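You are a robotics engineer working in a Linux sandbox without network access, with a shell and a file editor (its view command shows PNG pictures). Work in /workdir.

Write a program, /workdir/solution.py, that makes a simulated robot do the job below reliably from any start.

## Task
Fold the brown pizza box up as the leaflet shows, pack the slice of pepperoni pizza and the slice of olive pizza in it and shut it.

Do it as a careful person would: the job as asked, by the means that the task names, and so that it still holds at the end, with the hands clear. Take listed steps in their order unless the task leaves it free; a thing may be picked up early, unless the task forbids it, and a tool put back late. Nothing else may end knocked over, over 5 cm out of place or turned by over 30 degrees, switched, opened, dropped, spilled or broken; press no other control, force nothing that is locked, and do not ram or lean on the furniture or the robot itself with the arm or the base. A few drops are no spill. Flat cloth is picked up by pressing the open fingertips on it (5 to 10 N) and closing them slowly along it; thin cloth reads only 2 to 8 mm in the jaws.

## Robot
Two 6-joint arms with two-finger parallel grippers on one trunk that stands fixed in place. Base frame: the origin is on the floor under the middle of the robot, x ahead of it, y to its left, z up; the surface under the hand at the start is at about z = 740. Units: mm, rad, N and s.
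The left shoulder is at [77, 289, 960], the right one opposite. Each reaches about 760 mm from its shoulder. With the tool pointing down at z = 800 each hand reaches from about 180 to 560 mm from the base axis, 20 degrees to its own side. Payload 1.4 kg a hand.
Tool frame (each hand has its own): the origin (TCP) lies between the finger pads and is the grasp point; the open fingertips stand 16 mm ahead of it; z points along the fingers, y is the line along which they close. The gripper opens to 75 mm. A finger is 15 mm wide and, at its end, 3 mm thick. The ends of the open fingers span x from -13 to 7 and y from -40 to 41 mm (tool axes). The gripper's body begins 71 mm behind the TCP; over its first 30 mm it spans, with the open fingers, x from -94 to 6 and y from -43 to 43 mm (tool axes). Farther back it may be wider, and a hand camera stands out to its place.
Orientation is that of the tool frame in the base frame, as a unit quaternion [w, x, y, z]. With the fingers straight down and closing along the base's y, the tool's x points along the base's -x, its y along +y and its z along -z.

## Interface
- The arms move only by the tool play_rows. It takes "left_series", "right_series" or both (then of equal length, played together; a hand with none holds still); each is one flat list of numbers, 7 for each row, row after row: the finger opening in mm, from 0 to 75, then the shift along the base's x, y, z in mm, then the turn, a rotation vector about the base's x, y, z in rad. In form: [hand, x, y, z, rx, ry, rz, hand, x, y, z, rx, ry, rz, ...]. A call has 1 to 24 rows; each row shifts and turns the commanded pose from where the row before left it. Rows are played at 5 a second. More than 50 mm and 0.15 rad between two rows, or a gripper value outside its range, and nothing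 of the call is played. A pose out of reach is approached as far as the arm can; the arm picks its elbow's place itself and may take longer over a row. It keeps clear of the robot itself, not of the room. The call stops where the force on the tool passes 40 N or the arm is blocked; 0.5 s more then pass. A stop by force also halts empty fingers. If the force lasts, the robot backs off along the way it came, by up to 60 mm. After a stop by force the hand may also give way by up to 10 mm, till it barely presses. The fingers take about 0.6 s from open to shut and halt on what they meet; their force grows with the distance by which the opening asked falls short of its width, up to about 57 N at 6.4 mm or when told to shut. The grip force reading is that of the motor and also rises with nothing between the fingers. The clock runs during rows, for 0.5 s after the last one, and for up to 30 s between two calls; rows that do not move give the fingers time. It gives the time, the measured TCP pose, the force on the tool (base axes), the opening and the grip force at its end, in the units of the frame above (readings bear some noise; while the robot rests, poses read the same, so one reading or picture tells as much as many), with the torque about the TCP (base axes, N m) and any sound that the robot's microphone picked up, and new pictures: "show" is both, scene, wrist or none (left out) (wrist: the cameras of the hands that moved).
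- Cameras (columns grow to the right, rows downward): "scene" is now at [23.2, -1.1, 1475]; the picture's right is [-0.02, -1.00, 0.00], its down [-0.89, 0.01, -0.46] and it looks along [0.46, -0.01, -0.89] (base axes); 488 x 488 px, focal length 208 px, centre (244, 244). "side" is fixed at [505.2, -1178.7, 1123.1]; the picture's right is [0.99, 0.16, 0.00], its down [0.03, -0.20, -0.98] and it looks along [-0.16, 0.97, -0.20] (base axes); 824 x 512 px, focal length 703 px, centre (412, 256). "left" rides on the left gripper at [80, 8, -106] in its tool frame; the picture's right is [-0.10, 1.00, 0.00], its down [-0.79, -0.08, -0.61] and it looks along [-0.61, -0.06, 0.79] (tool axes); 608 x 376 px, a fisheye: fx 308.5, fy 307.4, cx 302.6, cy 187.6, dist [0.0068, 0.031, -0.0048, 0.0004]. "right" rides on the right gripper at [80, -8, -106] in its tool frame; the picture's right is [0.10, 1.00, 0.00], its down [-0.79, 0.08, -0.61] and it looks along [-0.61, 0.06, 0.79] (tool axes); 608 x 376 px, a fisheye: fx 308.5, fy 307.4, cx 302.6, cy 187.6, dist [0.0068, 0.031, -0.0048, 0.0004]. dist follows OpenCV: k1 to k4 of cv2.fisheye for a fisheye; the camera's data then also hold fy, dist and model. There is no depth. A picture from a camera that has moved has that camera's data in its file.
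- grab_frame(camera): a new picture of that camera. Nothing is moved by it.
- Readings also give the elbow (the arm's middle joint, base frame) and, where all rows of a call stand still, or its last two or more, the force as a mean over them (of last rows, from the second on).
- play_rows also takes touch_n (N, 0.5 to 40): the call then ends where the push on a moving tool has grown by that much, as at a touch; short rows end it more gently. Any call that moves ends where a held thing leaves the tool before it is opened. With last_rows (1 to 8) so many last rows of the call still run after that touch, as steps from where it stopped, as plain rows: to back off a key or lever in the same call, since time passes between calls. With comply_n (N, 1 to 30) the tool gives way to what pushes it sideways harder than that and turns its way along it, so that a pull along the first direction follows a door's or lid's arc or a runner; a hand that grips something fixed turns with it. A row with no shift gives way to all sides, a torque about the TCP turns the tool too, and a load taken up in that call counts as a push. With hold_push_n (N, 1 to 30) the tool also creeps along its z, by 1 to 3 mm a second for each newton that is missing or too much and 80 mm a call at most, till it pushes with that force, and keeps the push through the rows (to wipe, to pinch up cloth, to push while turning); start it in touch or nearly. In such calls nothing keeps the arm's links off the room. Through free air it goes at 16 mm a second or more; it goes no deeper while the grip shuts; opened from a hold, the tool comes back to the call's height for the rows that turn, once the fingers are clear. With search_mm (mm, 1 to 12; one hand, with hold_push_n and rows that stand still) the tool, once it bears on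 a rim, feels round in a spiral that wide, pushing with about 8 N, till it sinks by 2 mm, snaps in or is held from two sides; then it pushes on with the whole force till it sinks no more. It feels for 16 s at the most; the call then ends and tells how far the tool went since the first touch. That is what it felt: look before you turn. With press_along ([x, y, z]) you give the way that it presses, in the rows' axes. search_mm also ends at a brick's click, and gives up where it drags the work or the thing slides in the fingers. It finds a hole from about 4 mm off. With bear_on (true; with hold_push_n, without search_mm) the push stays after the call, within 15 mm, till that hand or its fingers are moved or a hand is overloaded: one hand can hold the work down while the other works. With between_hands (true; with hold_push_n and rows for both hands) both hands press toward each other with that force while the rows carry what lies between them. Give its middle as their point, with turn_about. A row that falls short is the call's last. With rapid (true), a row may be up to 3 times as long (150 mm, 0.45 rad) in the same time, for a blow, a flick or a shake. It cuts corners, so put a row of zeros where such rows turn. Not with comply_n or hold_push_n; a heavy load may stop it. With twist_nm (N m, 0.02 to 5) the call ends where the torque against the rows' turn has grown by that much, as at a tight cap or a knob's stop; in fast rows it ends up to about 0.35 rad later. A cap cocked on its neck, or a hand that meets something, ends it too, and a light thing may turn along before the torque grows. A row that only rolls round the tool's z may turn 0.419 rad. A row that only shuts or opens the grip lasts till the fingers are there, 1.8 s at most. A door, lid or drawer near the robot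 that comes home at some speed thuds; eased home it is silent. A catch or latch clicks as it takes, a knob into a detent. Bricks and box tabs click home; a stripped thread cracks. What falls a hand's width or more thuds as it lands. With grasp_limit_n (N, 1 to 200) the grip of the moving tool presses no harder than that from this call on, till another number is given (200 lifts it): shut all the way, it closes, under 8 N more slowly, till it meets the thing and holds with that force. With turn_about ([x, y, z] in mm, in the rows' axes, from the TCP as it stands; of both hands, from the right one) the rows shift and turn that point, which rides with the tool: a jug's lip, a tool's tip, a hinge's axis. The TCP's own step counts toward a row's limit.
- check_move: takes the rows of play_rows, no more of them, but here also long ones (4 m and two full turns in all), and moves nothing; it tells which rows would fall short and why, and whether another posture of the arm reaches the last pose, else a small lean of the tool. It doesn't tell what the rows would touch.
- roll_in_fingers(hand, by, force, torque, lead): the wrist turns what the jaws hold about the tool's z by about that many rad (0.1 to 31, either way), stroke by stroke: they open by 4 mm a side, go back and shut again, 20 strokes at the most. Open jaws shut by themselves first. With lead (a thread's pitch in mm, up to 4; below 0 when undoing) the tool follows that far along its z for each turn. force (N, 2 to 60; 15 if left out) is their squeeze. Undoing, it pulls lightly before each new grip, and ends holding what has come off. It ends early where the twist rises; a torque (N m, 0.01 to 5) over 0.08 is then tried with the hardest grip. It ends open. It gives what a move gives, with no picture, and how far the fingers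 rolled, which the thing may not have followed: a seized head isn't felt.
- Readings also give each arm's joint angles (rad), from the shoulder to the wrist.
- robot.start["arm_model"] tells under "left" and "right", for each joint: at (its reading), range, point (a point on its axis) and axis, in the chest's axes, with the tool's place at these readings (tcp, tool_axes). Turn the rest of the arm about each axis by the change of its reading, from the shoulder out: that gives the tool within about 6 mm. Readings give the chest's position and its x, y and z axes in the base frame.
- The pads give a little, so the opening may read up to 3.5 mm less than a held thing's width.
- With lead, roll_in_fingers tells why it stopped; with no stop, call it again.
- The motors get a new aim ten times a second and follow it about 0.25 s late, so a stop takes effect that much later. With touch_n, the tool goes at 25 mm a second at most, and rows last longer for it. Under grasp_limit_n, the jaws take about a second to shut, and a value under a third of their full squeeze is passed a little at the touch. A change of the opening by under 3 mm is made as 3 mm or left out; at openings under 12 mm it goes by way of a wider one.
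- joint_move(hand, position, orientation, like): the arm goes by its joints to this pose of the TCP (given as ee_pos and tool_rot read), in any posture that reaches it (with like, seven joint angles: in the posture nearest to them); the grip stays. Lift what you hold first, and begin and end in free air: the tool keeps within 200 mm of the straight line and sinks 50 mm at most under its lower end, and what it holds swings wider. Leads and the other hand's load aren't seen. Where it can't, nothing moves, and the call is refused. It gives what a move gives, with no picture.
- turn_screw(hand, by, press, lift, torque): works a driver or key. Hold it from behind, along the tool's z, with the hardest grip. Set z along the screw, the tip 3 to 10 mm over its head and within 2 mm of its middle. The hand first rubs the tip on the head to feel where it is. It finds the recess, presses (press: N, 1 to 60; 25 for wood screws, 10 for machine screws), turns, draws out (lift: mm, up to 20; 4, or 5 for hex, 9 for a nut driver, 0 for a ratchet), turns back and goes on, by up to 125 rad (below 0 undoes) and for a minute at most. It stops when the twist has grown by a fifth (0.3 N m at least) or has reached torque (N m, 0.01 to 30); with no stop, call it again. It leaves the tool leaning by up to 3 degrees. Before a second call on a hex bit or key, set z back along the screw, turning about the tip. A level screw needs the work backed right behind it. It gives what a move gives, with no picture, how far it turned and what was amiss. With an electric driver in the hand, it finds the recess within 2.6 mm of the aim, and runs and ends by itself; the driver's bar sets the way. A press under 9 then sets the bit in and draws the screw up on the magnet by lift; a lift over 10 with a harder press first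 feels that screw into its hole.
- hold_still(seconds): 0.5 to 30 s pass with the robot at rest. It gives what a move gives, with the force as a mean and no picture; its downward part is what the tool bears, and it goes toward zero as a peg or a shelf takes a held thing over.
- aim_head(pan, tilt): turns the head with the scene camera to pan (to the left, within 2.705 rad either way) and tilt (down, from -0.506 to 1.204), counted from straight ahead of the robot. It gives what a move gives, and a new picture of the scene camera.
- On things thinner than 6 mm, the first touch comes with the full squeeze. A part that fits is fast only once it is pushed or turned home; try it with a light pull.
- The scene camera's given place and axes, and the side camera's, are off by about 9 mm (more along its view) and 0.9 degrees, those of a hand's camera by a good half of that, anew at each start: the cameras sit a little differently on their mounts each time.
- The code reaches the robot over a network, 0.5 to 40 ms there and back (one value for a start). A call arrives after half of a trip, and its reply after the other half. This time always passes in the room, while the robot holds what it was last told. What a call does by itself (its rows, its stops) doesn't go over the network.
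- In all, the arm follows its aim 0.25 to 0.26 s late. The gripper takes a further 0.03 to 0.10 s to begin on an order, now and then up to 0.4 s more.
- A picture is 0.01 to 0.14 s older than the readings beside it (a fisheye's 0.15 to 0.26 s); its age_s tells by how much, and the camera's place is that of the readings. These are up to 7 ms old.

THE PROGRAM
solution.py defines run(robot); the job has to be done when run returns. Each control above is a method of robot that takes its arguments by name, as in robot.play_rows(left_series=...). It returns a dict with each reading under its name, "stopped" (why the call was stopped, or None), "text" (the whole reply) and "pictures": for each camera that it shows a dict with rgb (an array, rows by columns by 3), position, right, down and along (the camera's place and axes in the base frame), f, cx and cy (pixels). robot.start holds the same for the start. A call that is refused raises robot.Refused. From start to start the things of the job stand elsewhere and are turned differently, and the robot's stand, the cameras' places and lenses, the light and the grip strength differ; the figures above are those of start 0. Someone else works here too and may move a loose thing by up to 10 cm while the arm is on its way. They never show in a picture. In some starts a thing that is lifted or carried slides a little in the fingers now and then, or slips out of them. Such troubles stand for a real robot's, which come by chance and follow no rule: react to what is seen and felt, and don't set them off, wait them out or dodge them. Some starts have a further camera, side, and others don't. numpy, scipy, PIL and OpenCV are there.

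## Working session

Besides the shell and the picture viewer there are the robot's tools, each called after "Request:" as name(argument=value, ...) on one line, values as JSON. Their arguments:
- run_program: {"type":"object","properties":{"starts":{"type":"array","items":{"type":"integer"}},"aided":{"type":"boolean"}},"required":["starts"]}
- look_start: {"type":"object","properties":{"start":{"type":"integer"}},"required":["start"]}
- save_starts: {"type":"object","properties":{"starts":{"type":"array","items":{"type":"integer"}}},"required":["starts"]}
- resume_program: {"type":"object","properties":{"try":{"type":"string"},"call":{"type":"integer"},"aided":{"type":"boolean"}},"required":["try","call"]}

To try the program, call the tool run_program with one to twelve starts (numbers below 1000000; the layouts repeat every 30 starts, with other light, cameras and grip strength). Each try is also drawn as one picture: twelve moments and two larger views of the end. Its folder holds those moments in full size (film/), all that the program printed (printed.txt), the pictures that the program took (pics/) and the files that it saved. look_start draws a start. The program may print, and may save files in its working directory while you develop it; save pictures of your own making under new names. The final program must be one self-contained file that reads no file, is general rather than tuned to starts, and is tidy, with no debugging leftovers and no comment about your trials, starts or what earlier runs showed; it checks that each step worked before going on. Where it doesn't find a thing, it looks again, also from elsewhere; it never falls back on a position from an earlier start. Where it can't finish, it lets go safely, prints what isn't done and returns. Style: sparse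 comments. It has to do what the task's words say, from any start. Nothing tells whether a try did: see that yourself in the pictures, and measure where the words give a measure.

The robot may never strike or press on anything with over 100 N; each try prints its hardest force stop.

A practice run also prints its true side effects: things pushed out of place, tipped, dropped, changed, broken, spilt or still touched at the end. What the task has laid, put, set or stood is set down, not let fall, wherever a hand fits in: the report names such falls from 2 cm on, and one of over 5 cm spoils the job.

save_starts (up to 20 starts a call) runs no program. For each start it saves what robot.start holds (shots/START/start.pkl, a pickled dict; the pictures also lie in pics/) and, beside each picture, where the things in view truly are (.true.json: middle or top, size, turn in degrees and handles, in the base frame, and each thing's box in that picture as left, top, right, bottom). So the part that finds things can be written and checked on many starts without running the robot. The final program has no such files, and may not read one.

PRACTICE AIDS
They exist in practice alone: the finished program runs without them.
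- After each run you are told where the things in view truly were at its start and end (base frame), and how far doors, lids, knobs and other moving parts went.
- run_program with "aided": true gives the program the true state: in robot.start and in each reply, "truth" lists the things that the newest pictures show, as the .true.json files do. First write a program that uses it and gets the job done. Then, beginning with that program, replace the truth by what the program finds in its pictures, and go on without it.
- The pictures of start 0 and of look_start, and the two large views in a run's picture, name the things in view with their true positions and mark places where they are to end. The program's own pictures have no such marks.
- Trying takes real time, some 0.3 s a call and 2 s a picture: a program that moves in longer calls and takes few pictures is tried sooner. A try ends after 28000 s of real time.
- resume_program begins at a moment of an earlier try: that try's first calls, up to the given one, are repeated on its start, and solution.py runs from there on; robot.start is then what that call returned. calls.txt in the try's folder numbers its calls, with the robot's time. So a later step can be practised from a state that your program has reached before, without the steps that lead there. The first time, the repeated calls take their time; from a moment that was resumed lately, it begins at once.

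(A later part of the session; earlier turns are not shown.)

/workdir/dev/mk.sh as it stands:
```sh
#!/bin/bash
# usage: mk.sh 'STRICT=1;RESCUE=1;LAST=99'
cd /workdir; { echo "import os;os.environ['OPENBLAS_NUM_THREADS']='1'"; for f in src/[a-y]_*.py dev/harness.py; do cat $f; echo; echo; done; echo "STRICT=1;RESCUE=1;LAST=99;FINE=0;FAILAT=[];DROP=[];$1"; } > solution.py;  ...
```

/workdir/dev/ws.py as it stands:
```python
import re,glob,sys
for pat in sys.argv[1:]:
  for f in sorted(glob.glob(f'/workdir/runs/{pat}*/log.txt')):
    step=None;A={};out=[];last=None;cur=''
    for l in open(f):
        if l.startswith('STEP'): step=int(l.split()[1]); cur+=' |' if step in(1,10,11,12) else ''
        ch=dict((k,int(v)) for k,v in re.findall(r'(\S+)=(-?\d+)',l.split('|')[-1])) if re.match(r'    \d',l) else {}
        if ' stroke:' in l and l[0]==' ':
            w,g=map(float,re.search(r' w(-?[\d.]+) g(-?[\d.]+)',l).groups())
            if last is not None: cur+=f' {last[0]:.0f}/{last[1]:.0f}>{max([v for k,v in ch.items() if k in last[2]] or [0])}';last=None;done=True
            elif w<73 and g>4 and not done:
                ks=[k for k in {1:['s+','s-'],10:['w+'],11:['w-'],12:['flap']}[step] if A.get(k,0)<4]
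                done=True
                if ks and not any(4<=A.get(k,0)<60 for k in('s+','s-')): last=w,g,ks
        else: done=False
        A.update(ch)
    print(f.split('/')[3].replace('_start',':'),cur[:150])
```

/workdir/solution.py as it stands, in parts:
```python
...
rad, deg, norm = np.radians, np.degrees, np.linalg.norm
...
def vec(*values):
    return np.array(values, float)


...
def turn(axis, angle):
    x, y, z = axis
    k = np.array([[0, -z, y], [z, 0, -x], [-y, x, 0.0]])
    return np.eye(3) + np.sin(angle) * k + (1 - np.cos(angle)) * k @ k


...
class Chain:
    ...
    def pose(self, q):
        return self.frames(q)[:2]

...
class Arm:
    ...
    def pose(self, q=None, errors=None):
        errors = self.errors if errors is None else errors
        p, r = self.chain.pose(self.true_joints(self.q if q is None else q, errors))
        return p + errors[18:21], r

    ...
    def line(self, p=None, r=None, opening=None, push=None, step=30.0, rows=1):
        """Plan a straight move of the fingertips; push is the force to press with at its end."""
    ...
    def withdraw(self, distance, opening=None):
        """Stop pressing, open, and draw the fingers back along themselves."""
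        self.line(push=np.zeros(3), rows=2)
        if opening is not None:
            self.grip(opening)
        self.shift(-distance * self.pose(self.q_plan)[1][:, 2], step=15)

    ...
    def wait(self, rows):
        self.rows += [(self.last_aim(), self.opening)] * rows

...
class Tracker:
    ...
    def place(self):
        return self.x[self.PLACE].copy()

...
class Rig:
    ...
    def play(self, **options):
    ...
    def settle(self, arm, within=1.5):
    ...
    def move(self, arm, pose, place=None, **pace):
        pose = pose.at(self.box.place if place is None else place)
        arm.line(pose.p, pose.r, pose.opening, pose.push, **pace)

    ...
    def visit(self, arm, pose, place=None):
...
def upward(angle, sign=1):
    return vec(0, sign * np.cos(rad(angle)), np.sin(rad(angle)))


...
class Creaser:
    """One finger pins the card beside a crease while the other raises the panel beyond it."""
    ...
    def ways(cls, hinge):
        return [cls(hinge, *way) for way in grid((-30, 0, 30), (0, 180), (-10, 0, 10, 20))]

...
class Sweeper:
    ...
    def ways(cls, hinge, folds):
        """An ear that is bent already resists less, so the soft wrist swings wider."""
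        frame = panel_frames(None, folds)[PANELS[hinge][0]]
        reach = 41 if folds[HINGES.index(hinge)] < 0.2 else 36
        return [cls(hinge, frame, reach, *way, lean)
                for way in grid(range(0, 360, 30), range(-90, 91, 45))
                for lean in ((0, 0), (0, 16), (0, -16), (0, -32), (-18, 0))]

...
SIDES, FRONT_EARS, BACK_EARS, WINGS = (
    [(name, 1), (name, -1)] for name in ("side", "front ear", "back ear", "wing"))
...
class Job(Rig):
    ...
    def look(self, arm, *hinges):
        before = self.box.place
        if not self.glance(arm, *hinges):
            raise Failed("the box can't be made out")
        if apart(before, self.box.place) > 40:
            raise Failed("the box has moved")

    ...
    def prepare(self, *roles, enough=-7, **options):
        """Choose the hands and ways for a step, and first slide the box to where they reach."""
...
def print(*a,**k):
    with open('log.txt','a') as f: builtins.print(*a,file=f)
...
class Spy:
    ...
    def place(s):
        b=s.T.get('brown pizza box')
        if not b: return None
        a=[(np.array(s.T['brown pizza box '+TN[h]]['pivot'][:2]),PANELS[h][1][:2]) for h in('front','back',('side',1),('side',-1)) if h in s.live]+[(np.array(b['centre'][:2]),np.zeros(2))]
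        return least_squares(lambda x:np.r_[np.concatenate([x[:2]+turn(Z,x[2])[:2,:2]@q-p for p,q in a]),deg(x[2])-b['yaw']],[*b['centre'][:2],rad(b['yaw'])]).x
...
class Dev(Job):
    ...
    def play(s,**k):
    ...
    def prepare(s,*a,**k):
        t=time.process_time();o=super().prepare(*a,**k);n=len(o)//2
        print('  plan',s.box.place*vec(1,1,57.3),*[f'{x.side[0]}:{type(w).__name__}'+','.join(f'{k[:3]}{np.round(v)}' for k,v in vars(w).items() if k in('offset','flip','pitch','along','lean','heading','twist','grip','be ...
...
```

```bash
cd /workdir && cat dev/harness.py && ls runs | tail -30
```

```text
import pickle,time,os,builtins,traceback
from scipy.optimize import least_squares
np.set_printoptions(precision=1,suppress=True,linewidth=200)
def print(*a,**k):
    with open('log.txt','a') as f: builtins.print(*a,file=f)
TN={'front':'front wall','top':'wall top','inner':'inner wall','back':'back wall','lid':'lid','flap':'lid flap'}
for _s,_n in((1,'right'),(-1,'left')):
    TN.update({('side',_s):_n+' side',('front ear',_s):_n+' front ear',('back ear',_s):_n+' back ear',('wing',_s):_n+' lid wing'})
def short(n): return n if isinstance(n,str) else ''.join(w[0] for w in n[0].split())+('+' if n[1]>0 else '-')
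class Abort(Exception): pass
class Spy:
    KNOWN=('stopped','text','clock','truth','pictures','taken','chest','head pan','left_','right_','left joints allow','right joints allow','stops so far')
    def __init__(s,robot,n=0):
        s.r=robot;s.start=robot.start;s.Refused=robot.Refused;s.n=n;s.A={};s.job=None;s.played=None,n;s.note(robot.start)
    def note(s,r):
        s.clock=r.get('clock',0);s.last=r;s.T={t['name']:t for t in r.get('truth',[])}
        s.live={h:s.T['brown pizza box '+TN[h]]['now'] for h in HINGES if 'brown pizza box '+TN[h] in s.T}
        ch={h:v for h,v in s.live.items() if abs(v-s.A.get(h,0))>1.5};s.A.update(ch);return ch
    def place(s):
        b=s.T.get('brown pizza box')
        if not b: return None
        a=[(np.array(s.T['brown pizza box '+TN[h]]['pivot'][:2]),PANELS[h][1][:2]) for h in('front','back',('side',1),('side',-1)) if h in s.live]+[(np.array(b['centre'][:2]),np.zeros(2))]
        return least_squares(lambda x:np.r_[np.concatenate([x[:2]+turn(Z,x[2])[:2,:2]@q-p for p,q in a]),deg(x[2])-b['yaw']],[*b['centre'][:2],rad(b['yaw'])]).x
    def __getattr__(s,name):
        f=getattr(s.r,name)
        def g(**kw):
            try: r=f(**kw)
            except s.Refused as e:
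                print('! refused',name,e);raise
            s.n+=1;ch=s.note(r)
            if name=='play_rows': s.played=r,s.n
            if r.get('stopped'): print(f'! {s.n}',r['stopped'][:110])
            for k in r:
                if not k.startswith(s.KNOWN): print(f'! {s.n}',k,str(r[k])[:120])
            if name=='play_rows' and s.job:
                st=[x for x in traceback.extract_stack()[:-1] if x.name not in('play','slice_picture','settle','visit','look','glance','viewpoint','insist','still_picture','box_picture')][-1];b=s.T.get('brown pizza box',{});B=turn(Z,s.job.box.x[2]);o=''
                for a in s.job.arms.values():
                    a.read(r)
                    if a.side+'_series' in kw: o+=f" {a.side[0]}{np.round((a.pose()[0]-vec(*s.job.box.x[:2],741.4))@B)} lag{a.lag()@B} w{a.width} g{r.get(a.side+'_grip_force')} F{np.round(vec(*r.get(a.side+'_mean force',r[a.side+'_force']))@B)}"
                print(f'    {s.n} {st.name}:{st.lineno}{re.sub(r"  +"," ",o)} |',' '.join(f'{short(h)}={v:.0f}' for h,v in ch.items()) if st.name not in('seat_tabs',) else ' '.join(f'{s.live.get(h,-1):.1f}' for h in(*FRONT,*SIDES,*FRONT_EARS))+' tab%.2f/%.2f'%tuple(sum(l*upward(a,-1) for l,a in zip((48.2,6.8,49.2),np.cumsum([s.live.get(h,0) for h in FRONT])))[1:]),*map(int,b.get('centre',[])),b.get('yaw'),b.get('tilt'))
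            if STRICT and ('held thing' not in (r.get('stopped') or 'held thing') or any('out of reach' in k for k in r)): raise Abort('stop')
            return r
        return g
class Dev(Job):
    offset=None
    def play(s,**k):
        while FINE and traceback.extract_stack()[-2].name==FINE and any(len(a.rows)>2 for a in s.arms.values()):
            rest={a:a.rows[2:] for a in s.arms.values()}
            for a in rest: del a.rows[2:]
            super().play(**k)
            for a in rest: a.rows=rest[a]
        super().play(**k)
        if FAILAT and s.robot.n>=FAILAT[0]:
            del FAILAT[0]
            for a in s.arms.values(): s.take_up(a);a.forget_plan()
            raise Failed('injected')
    def picture(s,camera):
        v=super().picture(camera);r=s.robot;os.makedirs('v',exist_ok=True);pic=dict(r.last['pictures'][camera]);cv2.imwrite(f'v/{r.n:04d}_{camera}.jpg',pic.pop('rgb')[...,::-1],[1,97,cv2.IMWRITE_JPEG_SAMPLING_FACTOR,0x111111])
        v.rec=dict(n=r.n,cam=camera,pic=pic,x=s.box.x.copy(),cov=s.box.cov.astype('f8'),arms={k:(a.q,a.drift,a.width) for k,a in s.arms.items()},live=r.live,A=dict(r.A),place=r.place(),offset=s.offset,board=s.board,T={k:t for k,t in r.T.items() if 'pizza box ' not in k or 'leaflet' in k},by=[x.name for x in traceback.extract_stack()[-7:-1] if x.name not in('glance','still_picture')],hinges=None)
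        pickle.dump(v.rec,open(f'v/{r.n:04d}.pkl','wb'));return v
    def track(s,view,hinges=(),held=False):
        view.rec.update(hinges=hinges,held=held,fixed=set(s.box.fixed));pickle.dump(view.rec,open(f'v/{view.rec["n"]:04d}.pkl','wb'))
        w=s.box.locate(view,hinges,held);ok=w>0.3;r=s.robot;o=f'  L{r.n} {view.name[0]} {"ok" if ok else "NO"}{w:.2f}';t=r.place();bad=False
        if t is not None and s.offset is not None:
            e=(s.box.place-t-s.offset)*vec(1,1,57.3);o+=f' e{e}'
            if np.abs(e*vec(1,1,2)).max()>7:
                bad=True
                if RESCUE: s.box.adopt(np.r_[t+s.offset,s.box.folds,view.rec['x'][17:]],s.box.cov)
        for h,v in r.live.items():
            d=s.box.angle(h)-v
            if h in hinges or abs(d)>4: o+=f' {short(h)}={v:.0f}{d:+.0f}'
            if abs(d)>4:
                bad|=abs(d)>9
                if RESCUE: s.box.expect(h,v,1.5)
        print(o,'BAD' if bad else '');return ok or RESCUE
    def turned_out(s,arm,hoped,*feared):
        real=s.box.recognise;r=s.robot
        def spied(view,states,h):
            view.rec.update(states=states,fixed=set(s.box.fixed));pickle.dump(view.rec,open(f'v/{view.rec["n"]:04d}.pkl','wb'))
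            st=real(view,states,h);t=r.place()
            print(f'  L{r.n} recognise',None if st is None else states.index(st),'' if t is None or s.offset is None else (s.box.place-t-s.offset)*vec(1,1,57.3),*[f'{short(h)}={s.box.angle(h):.0f}/{r.A.get(h,0):.0f}' for h in hoped]);return st
        s.box.recognise=spied
        try: return super().turned_out(arm,hoped,*feared)
        finally: del s.box.recognise
    def seat_tabs(s,arm,way):
        s.extra=(arm.side,vars(way));save(s,7.5);super().seat_tabs(arm,way)
    def lay(s,arm,way,place):
        if DROP and DROP.pop(0):
            s.move(arm,way.pose(66,0),place,step=12);s.play();arm.load=None;arm.grip(arm.width+12);s.play();arm.load=way,place;arm.grip(0,15);s.play();raise Failed('test drop')
        super().lay(arm,way,place)
    def true_slice(s,kind):
        t=s.robot.T.get(f'slice of {kind} pizza')
        if kind==UPTURNED: t=next((dict(t,yaw=t['yaw']+180) for k,t in s.robot.T.items() if 'slice' in k and t['tilt']>150),None)
        if t is None or s.offset is None: return None
        p=vec(*t['centre'][:2],0)-vec(*s.origin[:2],0);return vec(*(turn(Z,s.offset[2])@p)[:2]+s.origin[:2]+s.offset[:2],rad(t['yaw'])+s.offset[2])
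    def survey(s):
        ok=super().survey();print('  survey',ok);r=s.robot;t=r.place()
        if t is not None: s.origin=t;s.offset=s.box.place-t;print('  offset',s.offset*vec(1,1,57.3))
        print('  box',s.box.place*vec(1,1,57.3),'board',s.board*vec(1,1,57.3),'leaflet',s.things[0][0],'edge',s.edge[0][0].round(),s.edge[1]);return ok
    def prepare(s,*a,**k):
        t=time.process_time();o=super().prepare(*a,**k);n=len(o)//2
        print('  plan',s.box.place*vec(1,1,57.3),*[f'{x.side[0]}:{type(w).__name__}'+','.join(f'{k[:3]}{np.round(v)}' for k,v in vars(w).items() if k in('offset','flip','pitch','along','lean','heading','twist','grip','berth','cost')) for x,w in zip(o[:n],o[n:])],f'{time.process_time()-t:.0f}s');return o
    def carry(s,arm,way,path):
        print('  carry',arm.side[0],getattr(way,'wall','drag'),path[0]*vec(1,1,57.3),path[-1]*vec(1,1,57.3));super().carry(arm,way,path)
    def report(s,e):
        s.planner.caution=0 if isinstance(e,OutOfReach) else min(s.planner.caution+5,12)
        print('!',s.robot.n,'FAILED',str(e)[:50],*[f'{x.name}:{x.lineno}' for x in traceback.extract_tb(e.__traceback__)][1:])
        if STRICT: raise Abort('failed')
    def check_surroundings(s,views):
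        old=s.board,s.leaflet;super().check_surroundings(views)
        for n,a,b in zip(('board','leaflet'),old,(s.board,s.leaflet)):
            if a is not None and a is not b: print('!',s.robot.n,'MOVED',n,a,b)
def flat(o): return {k:v for k,v in vars(o).items() if k not in('robot','arms','left','right','box','chain','planner')}
uid=time.time()
def save(job,i):
    spy=job.robot;r,n=spy.played;name=f'ck{i}' if i%1==0 else f'ck{i}_{spy.n}'
    pickle.dump((tuple(r['left_joint angles'])+tuple(r['right_joint angles'])+(r['clock'],),uid,name),open(name+'.key','wb'))
    pickle.dump((n,i,dict(spy.start,pictures={k:dict(p,rgb=p['rgb'][:2,:2]) for k,p in spy.start['pictures'].items()}),spy.A,[flat(o) for o in(job,job.left,job.right,job.box)]),open(name+'.pkl','wb'))
def run(robot):
    spy=Spy(robot);first=0;key=tuple(robot.start['left_joint angles'])+tuple(robot.start['right_joint angles'])+(robot.start['clock'],)
    if robot.start['clock']>1:
        import glob
        C=[pickle.load(open(f,'rb')) for f in glob.glob('/workdir/runs/*/ck*.key')];_,run_,k=min((np.abs(np.array(c[0])-key).sum(),c[1],c[2]) for c in C)
        f=[f for f in glob.glob('/workdir/runs/*/ck*.key') if pickle.load(open(f,'rb'))[1:]==(run_,k)][0]
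        if 'FROM' in globals(): f='/workdir/runs/%s.key'%FROM[2]
        spy.n,first,spy.start,spy.A,D=pickle.load(open(f[:-3]+'pkl','rb'));job=Dev(spy);print('RESUMED',f)
        for o,d in zip((job,job.left,job.right,job.box),D): vars(o).update(d)
        job.things=[leaflet_block(job.leaflet),*board_blocks(job.board)]
        if 'FROM' in globals():
            rec=pickle.load(open('/workdir/runs/%s/v/%04d.pkl'%FROM[:2],'rb'));job.box.adopt(rec['x'],rec['cov']);spy.n=FROM[1];spy.A=rec['A'];vars(job).update(FROM[3])
            for a in job.arms.values(): a.read(robot.start);a.opening=a.width;job.take_up(a);a.forget_plan()
    else: job=Dev(spy)
    real=find_slice
    def spied(view,kind,floor,*a):
        p,m=real(view,kind,floor,*a);t=job.true_slice(kind);e=None if t is None else vec(*(p-t)[:2],deg(wrap(p[2]-t[2])));print(f'  S{spy.n}',kind,p*vec(1,1,57.3),f'{m:.2f}',e)
        return (t,1) if RESCUE and t is not None and np.abs(e).max()>14 else (p,m)
    globals()['find_slice']=spied
    real2=gauge_slice
    def spied2(view,kind,place,floor,sq):
        p,m=real2(view,kind,place,floor,sq);t=job.true_slice(kind);T=spy.T.get(f'slice of {kind} pizza',{})
        view.rec.update(gauge=(kind,place,floor));pickle.dump(view.rec,open(f'v/{view.rec["n"]:04d}.pkl','wb'))
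        print(f'  G{spy.n}',kind,f'{m:.2f} sq{sq} floor {floor:.0f} moved',within(place,p)*vec(1,1,57.3),'err',None if t is None else vec(*(p-t)[:2],deg(wrap(p[2]-t[2]))),T.get('centre',[0,0,749])[2]-749,T.get('tilt'));return p,m
    globals()['gauge_slice']=spied2
    spy.job=job
    try:
        if 'exp' in globals(): return exp(job)
        for i,step in enumerate(job.steps()):
            if i<first: continue
            if i>=LAST: break
            if i>first:
                save(job,i)
            print(f'STEP {i} call {spy.played[1]} {spy.clock:.0f}s cpu{time.process_time():.0f}',step[0])
            if not job.achieve(*step[1:]): raise Failed(step[0])
        job.finish()
        print('END done',spy.n,spy.clock)
    except Exception as e:
        print('END',spy.n,repr(e),[f'{x.name}:{x.lineno}' for x in traceback.extract_tb(e.__traceback__)][1:])
        if not STRICT: job.finish()
    spy.grab_frame(camera='scene');print('FINAL',' '.join(f'{short(h)}={v:.0f}' for h,v in {**spy.A,**spy.live}.items()))
092_start117
092_start118
092_start119
092_start129
092_start131
093_start210
093_start211
093_start212
093_start213
093_start214
093_start215
093_start216
093_start217
093_start218
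093_start219
093_start220
093_start221
094_start212
094_start213
094_start215
094_start216
094_start219
094_start220
095_start212
095_start213
095_start215
095_start216
095_start219
095_start220
096_start215
```

```bash
cd /workdir && cat runs/096_start215/log.txt | grep -v '^    ' | cut -c1-150; python3 dev/ws.py 081 092 095
```

```text
RESUMED /workdir/runs/095_start215/ck10.key
  plan [398.  153.3  -5.8] l:Creaserpit0.0,hea-90.0,cos0.0 0s
  L406 l ok0.88 e[-2.5 -1.1 -0.3] 
F in -26.1/1.0 out 40.5/-2.7 y1.2 lean -3.1 yaw -0.2 pitch -0.5 w64.2 g0.2 Fz15 ang 0.2
F in -25.7/0.5 out 38.4/-2.8 y0.4 lean -3.0 yaw -0.2 pitch -0.5 w61.7 g2.8 Fz14 ang 0.5
F in -22.4/1.1 out 38.9/-1.0 y1.4 lean -1.9 yaw -0.1 pitch -0.4 w58.9 g6.7 Fz16 ang 1.9
F in -22.8/0.8 out 38.6/-0.8 y0.5 lean -1.5 yaw -0.2 pitch -0.4 w58.9 g6.2 Fz16 ang 2.5
F in -22.4/0.2 out 37.2/0.6 y0.5 lean 0.4 yaw -0.2 pitch -0.4 w57.1 g16.0 Fz20 ang 5.7
F in -23.8/0.2 out 35.5/2.7 y1.1 lean 2.4 yaw -0.2 pitch -0.7 w56.8 g15.1 Fz19 ang 9.1
F in -26.0/-0.1 out 30.0/6.8 y1.3 lean 7.0 yaw -0.4 pitch -0.9 w53.9 g0.0 Fz18 ang 0.0
F in -27.2/-1.0 out 24.6/10.0 y1.9 lean 12.1 yaw -0.5 pitch -1.0 w50.4 g0.1 Fz18 ang 0.1
F in -27.7/-1.5 out 22.5/14.8 y2.4 lean 17.9 yaw -0.6 pitch -1.0 w50.3 g0.0 Fz18 ang 0.1
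F in -28.3/-2.2 out 19.7/18.9 y2.8 lean 23.8 yaw -0.6 pitch -1.1 w50.0 g0.0 Fz17 ang 0.1
F in -28.1/-2.0 out 14.3/21.6 y2.4 lean 29.1 yaw -0.8 pitch -1.3 w46.1 g0.1 Fz17 ang 0.1
F in -28.3/-2.2 out 13.0/23.1 y2.7 lean 31.4 yaw -0.9 pitch -1.6 w46.0 g0.1 Fz16 ang 0.1
  plan [398.5 154.   -5.6] l:Creaserpit0.0,hea270.0,cos0.0 0s
  L431 l ok0.85 e[-3.  -0.3 -0.2] 
F in -19.6/1.7 out 48.0/-0.8 y-2.0 lean -2.1 yaw 0.1 pitch -0.2 w65.1 g0.1 Fz22 ang 0.1
F in -18.4/1.9 out 44.9/-0.4 y-1.6 lean -2.0 yaw -0.0 pitch -0.2 w60.9 g0.1 Fz23 ang 0.1
F in -17.7/1.6 out 44.5/-0.1 y-1.6 lean -1.6 yaw -0.1 pitch -0.4 w59.7 g11.0 Fz24 ang 0.8
F in -17.7/1.8 out 44.4/0.7 y-1.8 lean -1.1 yaw -0.1 pitch -0.4 w59.6 g10.6 Fz24 ang 1.6
F in -16.7/0.8 out 45.4/2.0 y-2.2 lean 1.1 yaw 0.1 pitch -0.9 w59.6 g9.7 Fz24 ang 4.5
F in -18.5/1.4 out 43.4/3.9 y-1.8 lean 2.3 yaw 0.1 pitch -0.9 w59.5 g13.9 Fz25 ang 6.8
F in -18.8/1.8 out 42.0/10.3 y-1.5 lean 8.0 yaw 0.1 pitch -0.9 w58.9 g14.1 Fz27 ang 15.5
F in -18.6/1.5 out 40.0/16.2 y-1.2 lean 14.1 yaw 0.1 pitch -0.7 w57.9 g16.7 Fz25 ang 24.9
F in -18.9/1.3 out 37.1/21.1 y-1.4 lean 19.4 yaw 0.2 pitch -0.5 w56.8 g10.3 Fz24 ang 33.0
F in -14.1/1.3 out 31.0/23.2 y-1.5 lean 25.9 yaw 0.3 pitch -0.3 w47.6 g0.1 Fz24 ang 19.7
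F in -14.8/1.0 out 27.7/26.9 y-1.5 lean 31.3 yaw 0.5 pitch -0.4 w47.3 g0.1 Fz22 ang 15.7
F in -14.5/1.0 out 26.9/28.6 y-0.9 lean 33.7 yaw 0.6 pitch -0.6 w47.3 g0.1 Fz24 ang 15.7
081:100  | 55/9>8 57/12>40 | 55/10>5 | 61/10>7 | 57/13>46
081:101  | 56/14>8 29/4>0 | 57/10>0 56/10>0 61/11>0 59/11>6 | 60/11>49 | 57/10>45
081:102  | 57/12>9 30/5>0 59/12>40 | 58/12>0 58/13>9 | 61/12>50 | 58/11>45
081:103  | 58/20>41 58/10>39 | 60/7>16 | 62/9>50 | 59/12>45
081:104  | 56/15>6 57/15>41 | 57/9>13 | 60/13>51 | 56/14>44
081:106  | 60/11>12 30/4>0 59/11>41 | 60/6>13 | 60/11>50 | 59/13>49
081:107  | 55/5>3 57/7>0 59/13>12 | 58/11>0 61/9>13 | 61/12>19 | 62/13>50
081:108  | 60/12>15 58/12>8 | 57/11>6 | 60/6>50 | 60/6>47
081:109  | 56/16>40 57/8>0 56/9>38 | 60/6>7 | 59/12>49 | 55/10>47
081:91  | 60/8>20 29/5>0 | 57/12>12 | 59/5>50 | 58/11>47
081:97  | 56/13>41 29/4>0 | 60/11>15 | 62/11>51 | 58/10>47
081:99  | 57/9>40 28/6>0 58/12>41 | 58/10>11 | 62/10>50 | 57/9>46
092:110  | 56/6>4 58/11>40 | 57/10>10 | 59/6>7 | 59/10>47
092:111  | 57/11>39 29/4>0 59/10>42 | 59/9>48 | 63/9>55 | 56/13>46
092:112  | 58/11>40 29/5>0 30/5>0 | 61/11>18 | 60/10>49 | 61/10>53
092:113  | 54/12>8 29/5>0 | 58/9>8 | 60/8>50 | 57/7>46
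092:114  | 56/10>40 56/14>9 | 58/9>18 | 60/9>49 | 60/11>51
092:115  | 57/10>8 30/5>0 58/11>41 | 58/11>12 | 60/12>9 | 58/10>46
092:116  | 57/9>9 58/5>40 | 58/12>8 | 58/10>50 | 62/7>51
092:117  | 58/10>39 28/5>0 | 60/6>7 | 60/11>50 | 60/10>50
092:118  | 58/9>0 58/12>11 30/4>0 | 60/8>5 | 59/14>0 61/12>0 61/12>15 | 61/13>48
092:119  | 58/10>40 29/6>0 58/12>40 | 57/11>0 61/8>12 | 59/11>50 | 56/10>47
092:129  | 57/8>38 29/6>0 28/7>0 | 59/10>10 | 58/13>49 | 56/12>44
092:131  | 52/4>0 29/6>0 29/5>0 | 60/8>48 | 60/11>51 | 58/12>47
095:212  | 57/16>41 56/9>7 | 56/11>0 60/8>0 56/10>0 55/8>0 56/10>0 57/13>0 56/10>0 57/12>0 55/9>8 | 62/8>49 | 60/12>47
095:213  | 58/10>41 55/6>3 57/9>41 | 59/11>18 | 60/8>49 | 59/10>47
095:215  | 56/12>14 56/7>3 54/9>40 | 61/10>0 60/10>0 63/8>0 60/10>0 61/11>0 60/8>0 60/8>0 60/10>0 57/6>0 57/8>0 58/13>0 57/6>0 58/7>0 60/11>0 57/8>0 58/13>0 5
095:216  | 55/8>38 58/12>14 | 56/9>0 60/7>8 | 60/7>11 | 58/13>45
095:219  | 56/9>13 57/13>12 | 59/9>3 57/9>13 | 61/9>19 | 56/9>46
095:220  | 60/8>9 30/5>0 58/14>41 | 60/8>10 | 58/12>50 | 56/11>46
```

```bash
cd /workdir && cat > exp/w2.py <<'EOF'
def trial(job,arm,way,hinge,press=23,limit=16,pull=3,shut=False,rows=1,first=18,start=5.5,top=18,pre=3,light=9):
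    length=38
    def put(*where, rows=1, step=30, **forces):
        job.move(arm, way.pose(*where, **forces), rows=rows, step=step)
    def st():
        B=turn(Z,job.box.x[2]);p,r=arm.pose();p=(p-vec(*job.box.x[:2],740))@B;r=B.T@r;y=r[:,1]*np.sign(r[:,1]@way.out);h=y*(arm.width/2+1.25);L=job.robot.last
        return 'in %.1f/%.1f outz %.1f w%.1f g%.1f Fz%.0f a%.1f'%((p-h-way.point)@way.out,(p-h)[2],(p+h)[2],arm.width,L[arm.side+'_grip_force'],L[arm.side+'_force'][2],job.robot.live.get(hinge,-1))
    out=38;back=32
    put(start, 75, back, 16, step=10)
    job.settle(arm)
    put(start, 75, back, 7, step=6)
    put(start, 75, back, 5, press=first, share=0, rows=3)
    width=70
    for i, opening in enumerate(np.arange(72, width - 17, -3)):
        put(start * max(0.4, 1 - i / 11), max(opening, width - 2), back - min(i + 1, 2), opening=opening, press=first, share=0, rows=1 + (opening < width + 4))
    job.play(grasp_limit_n=light)
    a=st()
    width, back = arm.width, np.clip(arm.width + 1 - out, back - 10, back + 5)
    put(0, width, back, opening=0 if shut else width - 9, press=press, pull=pull-1)
    arm.wait(pre);reached=0
    while reached<top:
        reached += 3
        _, x, z = back * Y + length * upward(reached)
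        width = np.hypot(x,z);lean = deg(np.arctan2(z, x))
        put(-lean, width - 1, back, opening=0 if shut else width - 8, press=press, roll=min(270, lean * 15), pull=pull,rows=rows)
    job.play(grasp_limit_n=limit)
    b=st()
    put(0,width,back,opening=width-8,press=8,rows=3)
    arm.line(opening=75, rows=3)
    arm.withdraw(22)
    job.play(grasp_limit_n=200)
    job.box.x[:3]=job.robot.place()+job.off2
    return a+' > '+b+' rest %.1f'%job.robot.live.get(hinge,-1)
def exp(job):
    hinge=WINGS[0]
    arm,way=job.prepare(Creaser.ways(hinge))
    job.visit(arm,way.pose(0,75,22,75));job.look(arm);job.off2=job.box.place-job.robot.place()
    for k in VAR:
        print('T',k,trial(job,arm,way,hinge,**k))
EOF
dev/mk.sh 'STRICT=1;RESCUE=0' && cat exp/w2.py >> solution.py && cat >> solution.py <<'EOF'
VAR=[{},{},dict(press=29),dict(press=29,limit=21),dict(pull=0),dict(pull=5),dict(limit=12),dict(limit=21),dict(rows=2),dict(pre=8),dict(first=25),dict(start=8),dict(light=5)]
EOF
```

```text
(no output)
```

Request:
resume_program(try="095_start215", call=402, aided=true)

```text
start 215: the program ran to its end; ended at 1109 s after 87 calls; force stops 0; side effects: none; picture: runs/097_start215/film.png
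truly, at the start (base frame, mm): brown pizza box middle [442.0, 63.0, 741.0], turned -17.0 degrees; slice of pepperoni pizza middle [369.0, -365.0, 761.0], turned -105.0 degrees; brown pizza box inside top [443.0, 64.0, 743.0], turned -17.0 degrees; slice of olive pizza middle [377.0, -258.0, 761.0], turned 77.0 degrees; brown pizza box left lid wing middle [413.0, 312.0, 741.0], turned to 0.0 degrees (shut 90.0, open 0.0); wooden serving board middle [373.0, -312.0, 746.0], turned -5.0 degrees; brown pizza box left back ear middle [371.0, 205.0, 741.0], turned to 0.0 degrees (shut 90.0, open 0.0); brown pizza box inner wall middle [393.0, -100.0, 741.0], turned to 0.0 degrees (shut 90.0, open 0.0); brown pizza box lid flap middle [540.0, 380.0, 741.0], turned to 0.0 degrees (shut 90.0, open 0.0); brown pizza box lid middle [509.0, 279.0, 741.0], turned to 0.0 degrees (shut 90.0, open 0.0); brown pizza box wall top middle [400.0, -74.0, 741.0], turned to -0.0 degrees (shut 90.0, open 0.0); brown pizza box front wall middle [409.0, -48.0, 741.0], turned to -0.0 degrees (shut 90.0, open 0.0); brown pizza box left front ear middle [302.0, -17.0, 741.0], turned to -0.0 degrees (shut 90.0, open 0.0); brown pizza box back wall middle [476.0, 173.0, 741.0], turned to -0.0 degrees (shut 90.0, open 0.0); brown pizza box right front ear middle [514.0, -82.0, 741.0], turned to -0.0 degrees (shut 90.0, open 0.0); brown pizza box left side middle [337.0, 95.0, 741.0], turned to 0.0 degrees (shut 90.0, open 0.0)
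truly, at the end (base frame, mm): brown pizza box middle [381.0, 157.0, 742.0], turned -2.0 degrees; slice of pepperoni pizza middle [369.0, -365.0, 761.0], turned -105.0 degrees; brown pizza box inside top [381.0, 159.0, 743.0], turned -2.0 degrees; slice of olive pizza middle [377.0, -258.0, 761.0], turned 77.0 degrees; brown pizza box right lid wing middle [487.0, 384.0, 747.0], turned to 16.3 degrees (shut 90.0, open 0.0); brown pizza box lid middle [387.0, 383.0, 741.0], turned to 0.0 degrees (shut 90.0, open 0.0); brown pizza box lid flap middle [390.0, 489.0, 742.0], turned to 0.1 degrees (shut 90.0, open 0.0); brown pizza box right back ear middle [443.0, 244.0, 766.0], turned to 89.8 degrees (shut 90.0, open 0.0); brown pizza box back wall middle [384.0, 273.0, 742.0], turned to -0.0 degrees (shut 90.0, open 0.0); brown pizza box left lid wing middle [287.0, 389.0, 742.0], turned to 0.1 degrees (shut 90.0, open 0.0); brown pizza box left back ear middle [324.0, 247.0, 766.0], turned to 89.9 degrees (shut 90.0, open 0.0); brown pizza box right side middle [467.0, 155.0, 766.0], turned to 89.8 degrees (shut 90.0, open 0.0); brown pizza box left side middle [294.0, 160.0, 766.0], turned to 89.2 degrees (shut 90.0, open 0.0); wooden serving board middle [373.0, -312.0, 746.0], turned -5.0 degrees; brown pizza box inner wall middle [378.0, 73.0, 766.0], turned to 88.5 degrees (shut 90.0, open 0.0); brown pizza box wall top middle [378.0, 69.0, 789.0], turned to 90.7 degrees (shut 90.0, open 0.0)
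truly, parts that move: brown pizza box left lid wing turns from 90 (shut) to 0 (open) degrees: 0 at the start, 0 to 0.1 on the way, 0.1 at the end; brown pizza box left back ear turns from 90 (shut) to 0 (open) degrees: 0 at the start, 0 to 90 on the way, 89.9 at the end; brown pizza box inner wall turns from 90 (shut) to 0 (open) degrees: 0 at the start, 0 to 88.5 on the way, 88.5 at the end; brown pizza box lid flap turns from 90 (shut) to 0 (open) degrees: 0 at the start, 0 to 0.1 on the way, 0.1 at the end; brown pizza box lid turns from 90 (shut) to 0 (open) degrees: 0 at the start, 0 to 0.1 on the way, 0 at the end; brown pizza box wall top turns from 90 (shut) to 0 (open) degrees: -0 at the start, -0 to 90.7 on the way, 90.7 at the end; brown pizza box front wall turns from 90 (shut) to 0 (open) degrees: -0 at the start, -0 to 89.4 on the way, 89.4 at the end; brown pizza box left front ear turns from 90 (shut) to 0 (open) degrees: -0 at the start, -0 to 89.6 on the way, 89.6 at the end
```

```bash
cd /workdir && grep -v '^    ' runs/097_start215/log.txt | cut -c1-170
```

```text
RESUMED /workdir/runs/095_start215/ck10.key
  plan [398.  153.3  -5.8] l:Creaserpit0.0,hea-90.0,cos0.0 0s
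  L406 l ok0.87 e[-2.5 -1.  -0.3] 
T {} in -24.1/0.9 outz -0.7 w59.8 g6.3 Fz14 a2.7 > in -26.9/-0.6 outz 9.7 w51.3 g0.0 Fz17 a0.0 rest 0.1
T {} in -23.5/1.3 outz -0.5 w59.8 g6.1 Fz14 a2.1 > in -28.7/-1.1 outz 9.2 w53.4 g0.1 Fz19 a0.1 rest 0.1
T {'press': 29} in -25.3/1.1 outz -0.7 w60.6 g12.5 Fz14 a2.1 > in -30.8/-1.3 outz 8.2 w53.1 g0.1 Fz23 a0.1 rest 0.1
T {'press': 29, 'limit': 21} in -24.2/1.0 outz -1.1 w60.9 g8.7 Fz14 a2.0 > in -28.8/-1.6 outz 9.8 w57.6 g17.4 Fz23 a21.8 rest 4.2
T {'pull': 0} in -24.1/0.8 outz -1.1 w60.0 g11.4 Fz14 a6.2 > in -21.0/0.7 outz 12.7 w54.3 g5.0 Fz18 a23.2 rest 8.7
T {'pull': 5} in -21.1/0.8 outz -0.9 w55.5 g10.4 Fz16 a10.4 > in -27.1/-1.1 outz 9.2 w53.8 g11.9 Fz19 a30.0 rest 10.6
T {'limit': 12} in -24.6/0.9 outz -1.3 w59.8 g7.8 Fz16 a12.4 > in -26.4/-1.0 outz 9.3 w53.4 g4.1 Fz19 a31.0 rest 12.0
T {'limit': 21} in -20.7/1.1 outz -0.8 w55.1 g7.3 Fz16 a14.0 > in -23.2/-0.8 outz 8.8 w50.4 g8.7 Fz20 a32.4 rest 12.6
T {'rows': 2} in -22.0/0.5 outz -1.1 w57.2 g6.1 Fz16 a14.8 > in -24.5/-1.2 outz 8.9 w51.4 g3.7 Fz19 a33.3 rest 13.8
T {'pre': 8} in -23.7/1.4 outz -0.7 w58.9 g8.9 Fz17 a15.6 > in -26.0/-0.6 outz 9.5 w53.1 g6.9 Fz20 a35.8 rest 14.9
T {'first': 25} in -25.1/-1.0 outz -3.4 w57.8 g9.7 Fz22 a16.3 > in -25.4/-0.3 outz 9.8 w52.9 g7.5 Fz20 a36.4 rest 16.2
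T {'start': 8} in -17.9/0.8 outz -1.5 w54.5 g0.0 Fz16 a16.2 > in -21.8/-0.7 outz 9.8 w52.1 g0.0 Fz19 a15.1 rest 15.1
T {'light': 5} in -18.6/1.5 outz -0.1 w52.9 g7.0 Fz16 a17.6 > in -18.2/-0.4 outz 10.8 w51.7 g0.0 Fz19 a16.3 rest 16.3
```

```bash
cd /workdir && sed -i 's/top=18,pre/top=12,pre/' exp/w2.py && dev/mk.sh 'STRICT=1;RESCUE=0' && cat exp/w2.py >> solution.py && cat >> solution.py <<'EOF'
VAR=[dict(press=p,limit=l,pull=u) for p in(23,29) for l in(13,17,21,26) for u in(0,3)]+[dict(pull=5),dict(rows=2),dict(pre=8),dict(first=25),dict(start=8),dict(start=4),dict(light=5),dict(light=14),dict(shut=1)]
EOF
```

```text
(no output)
```

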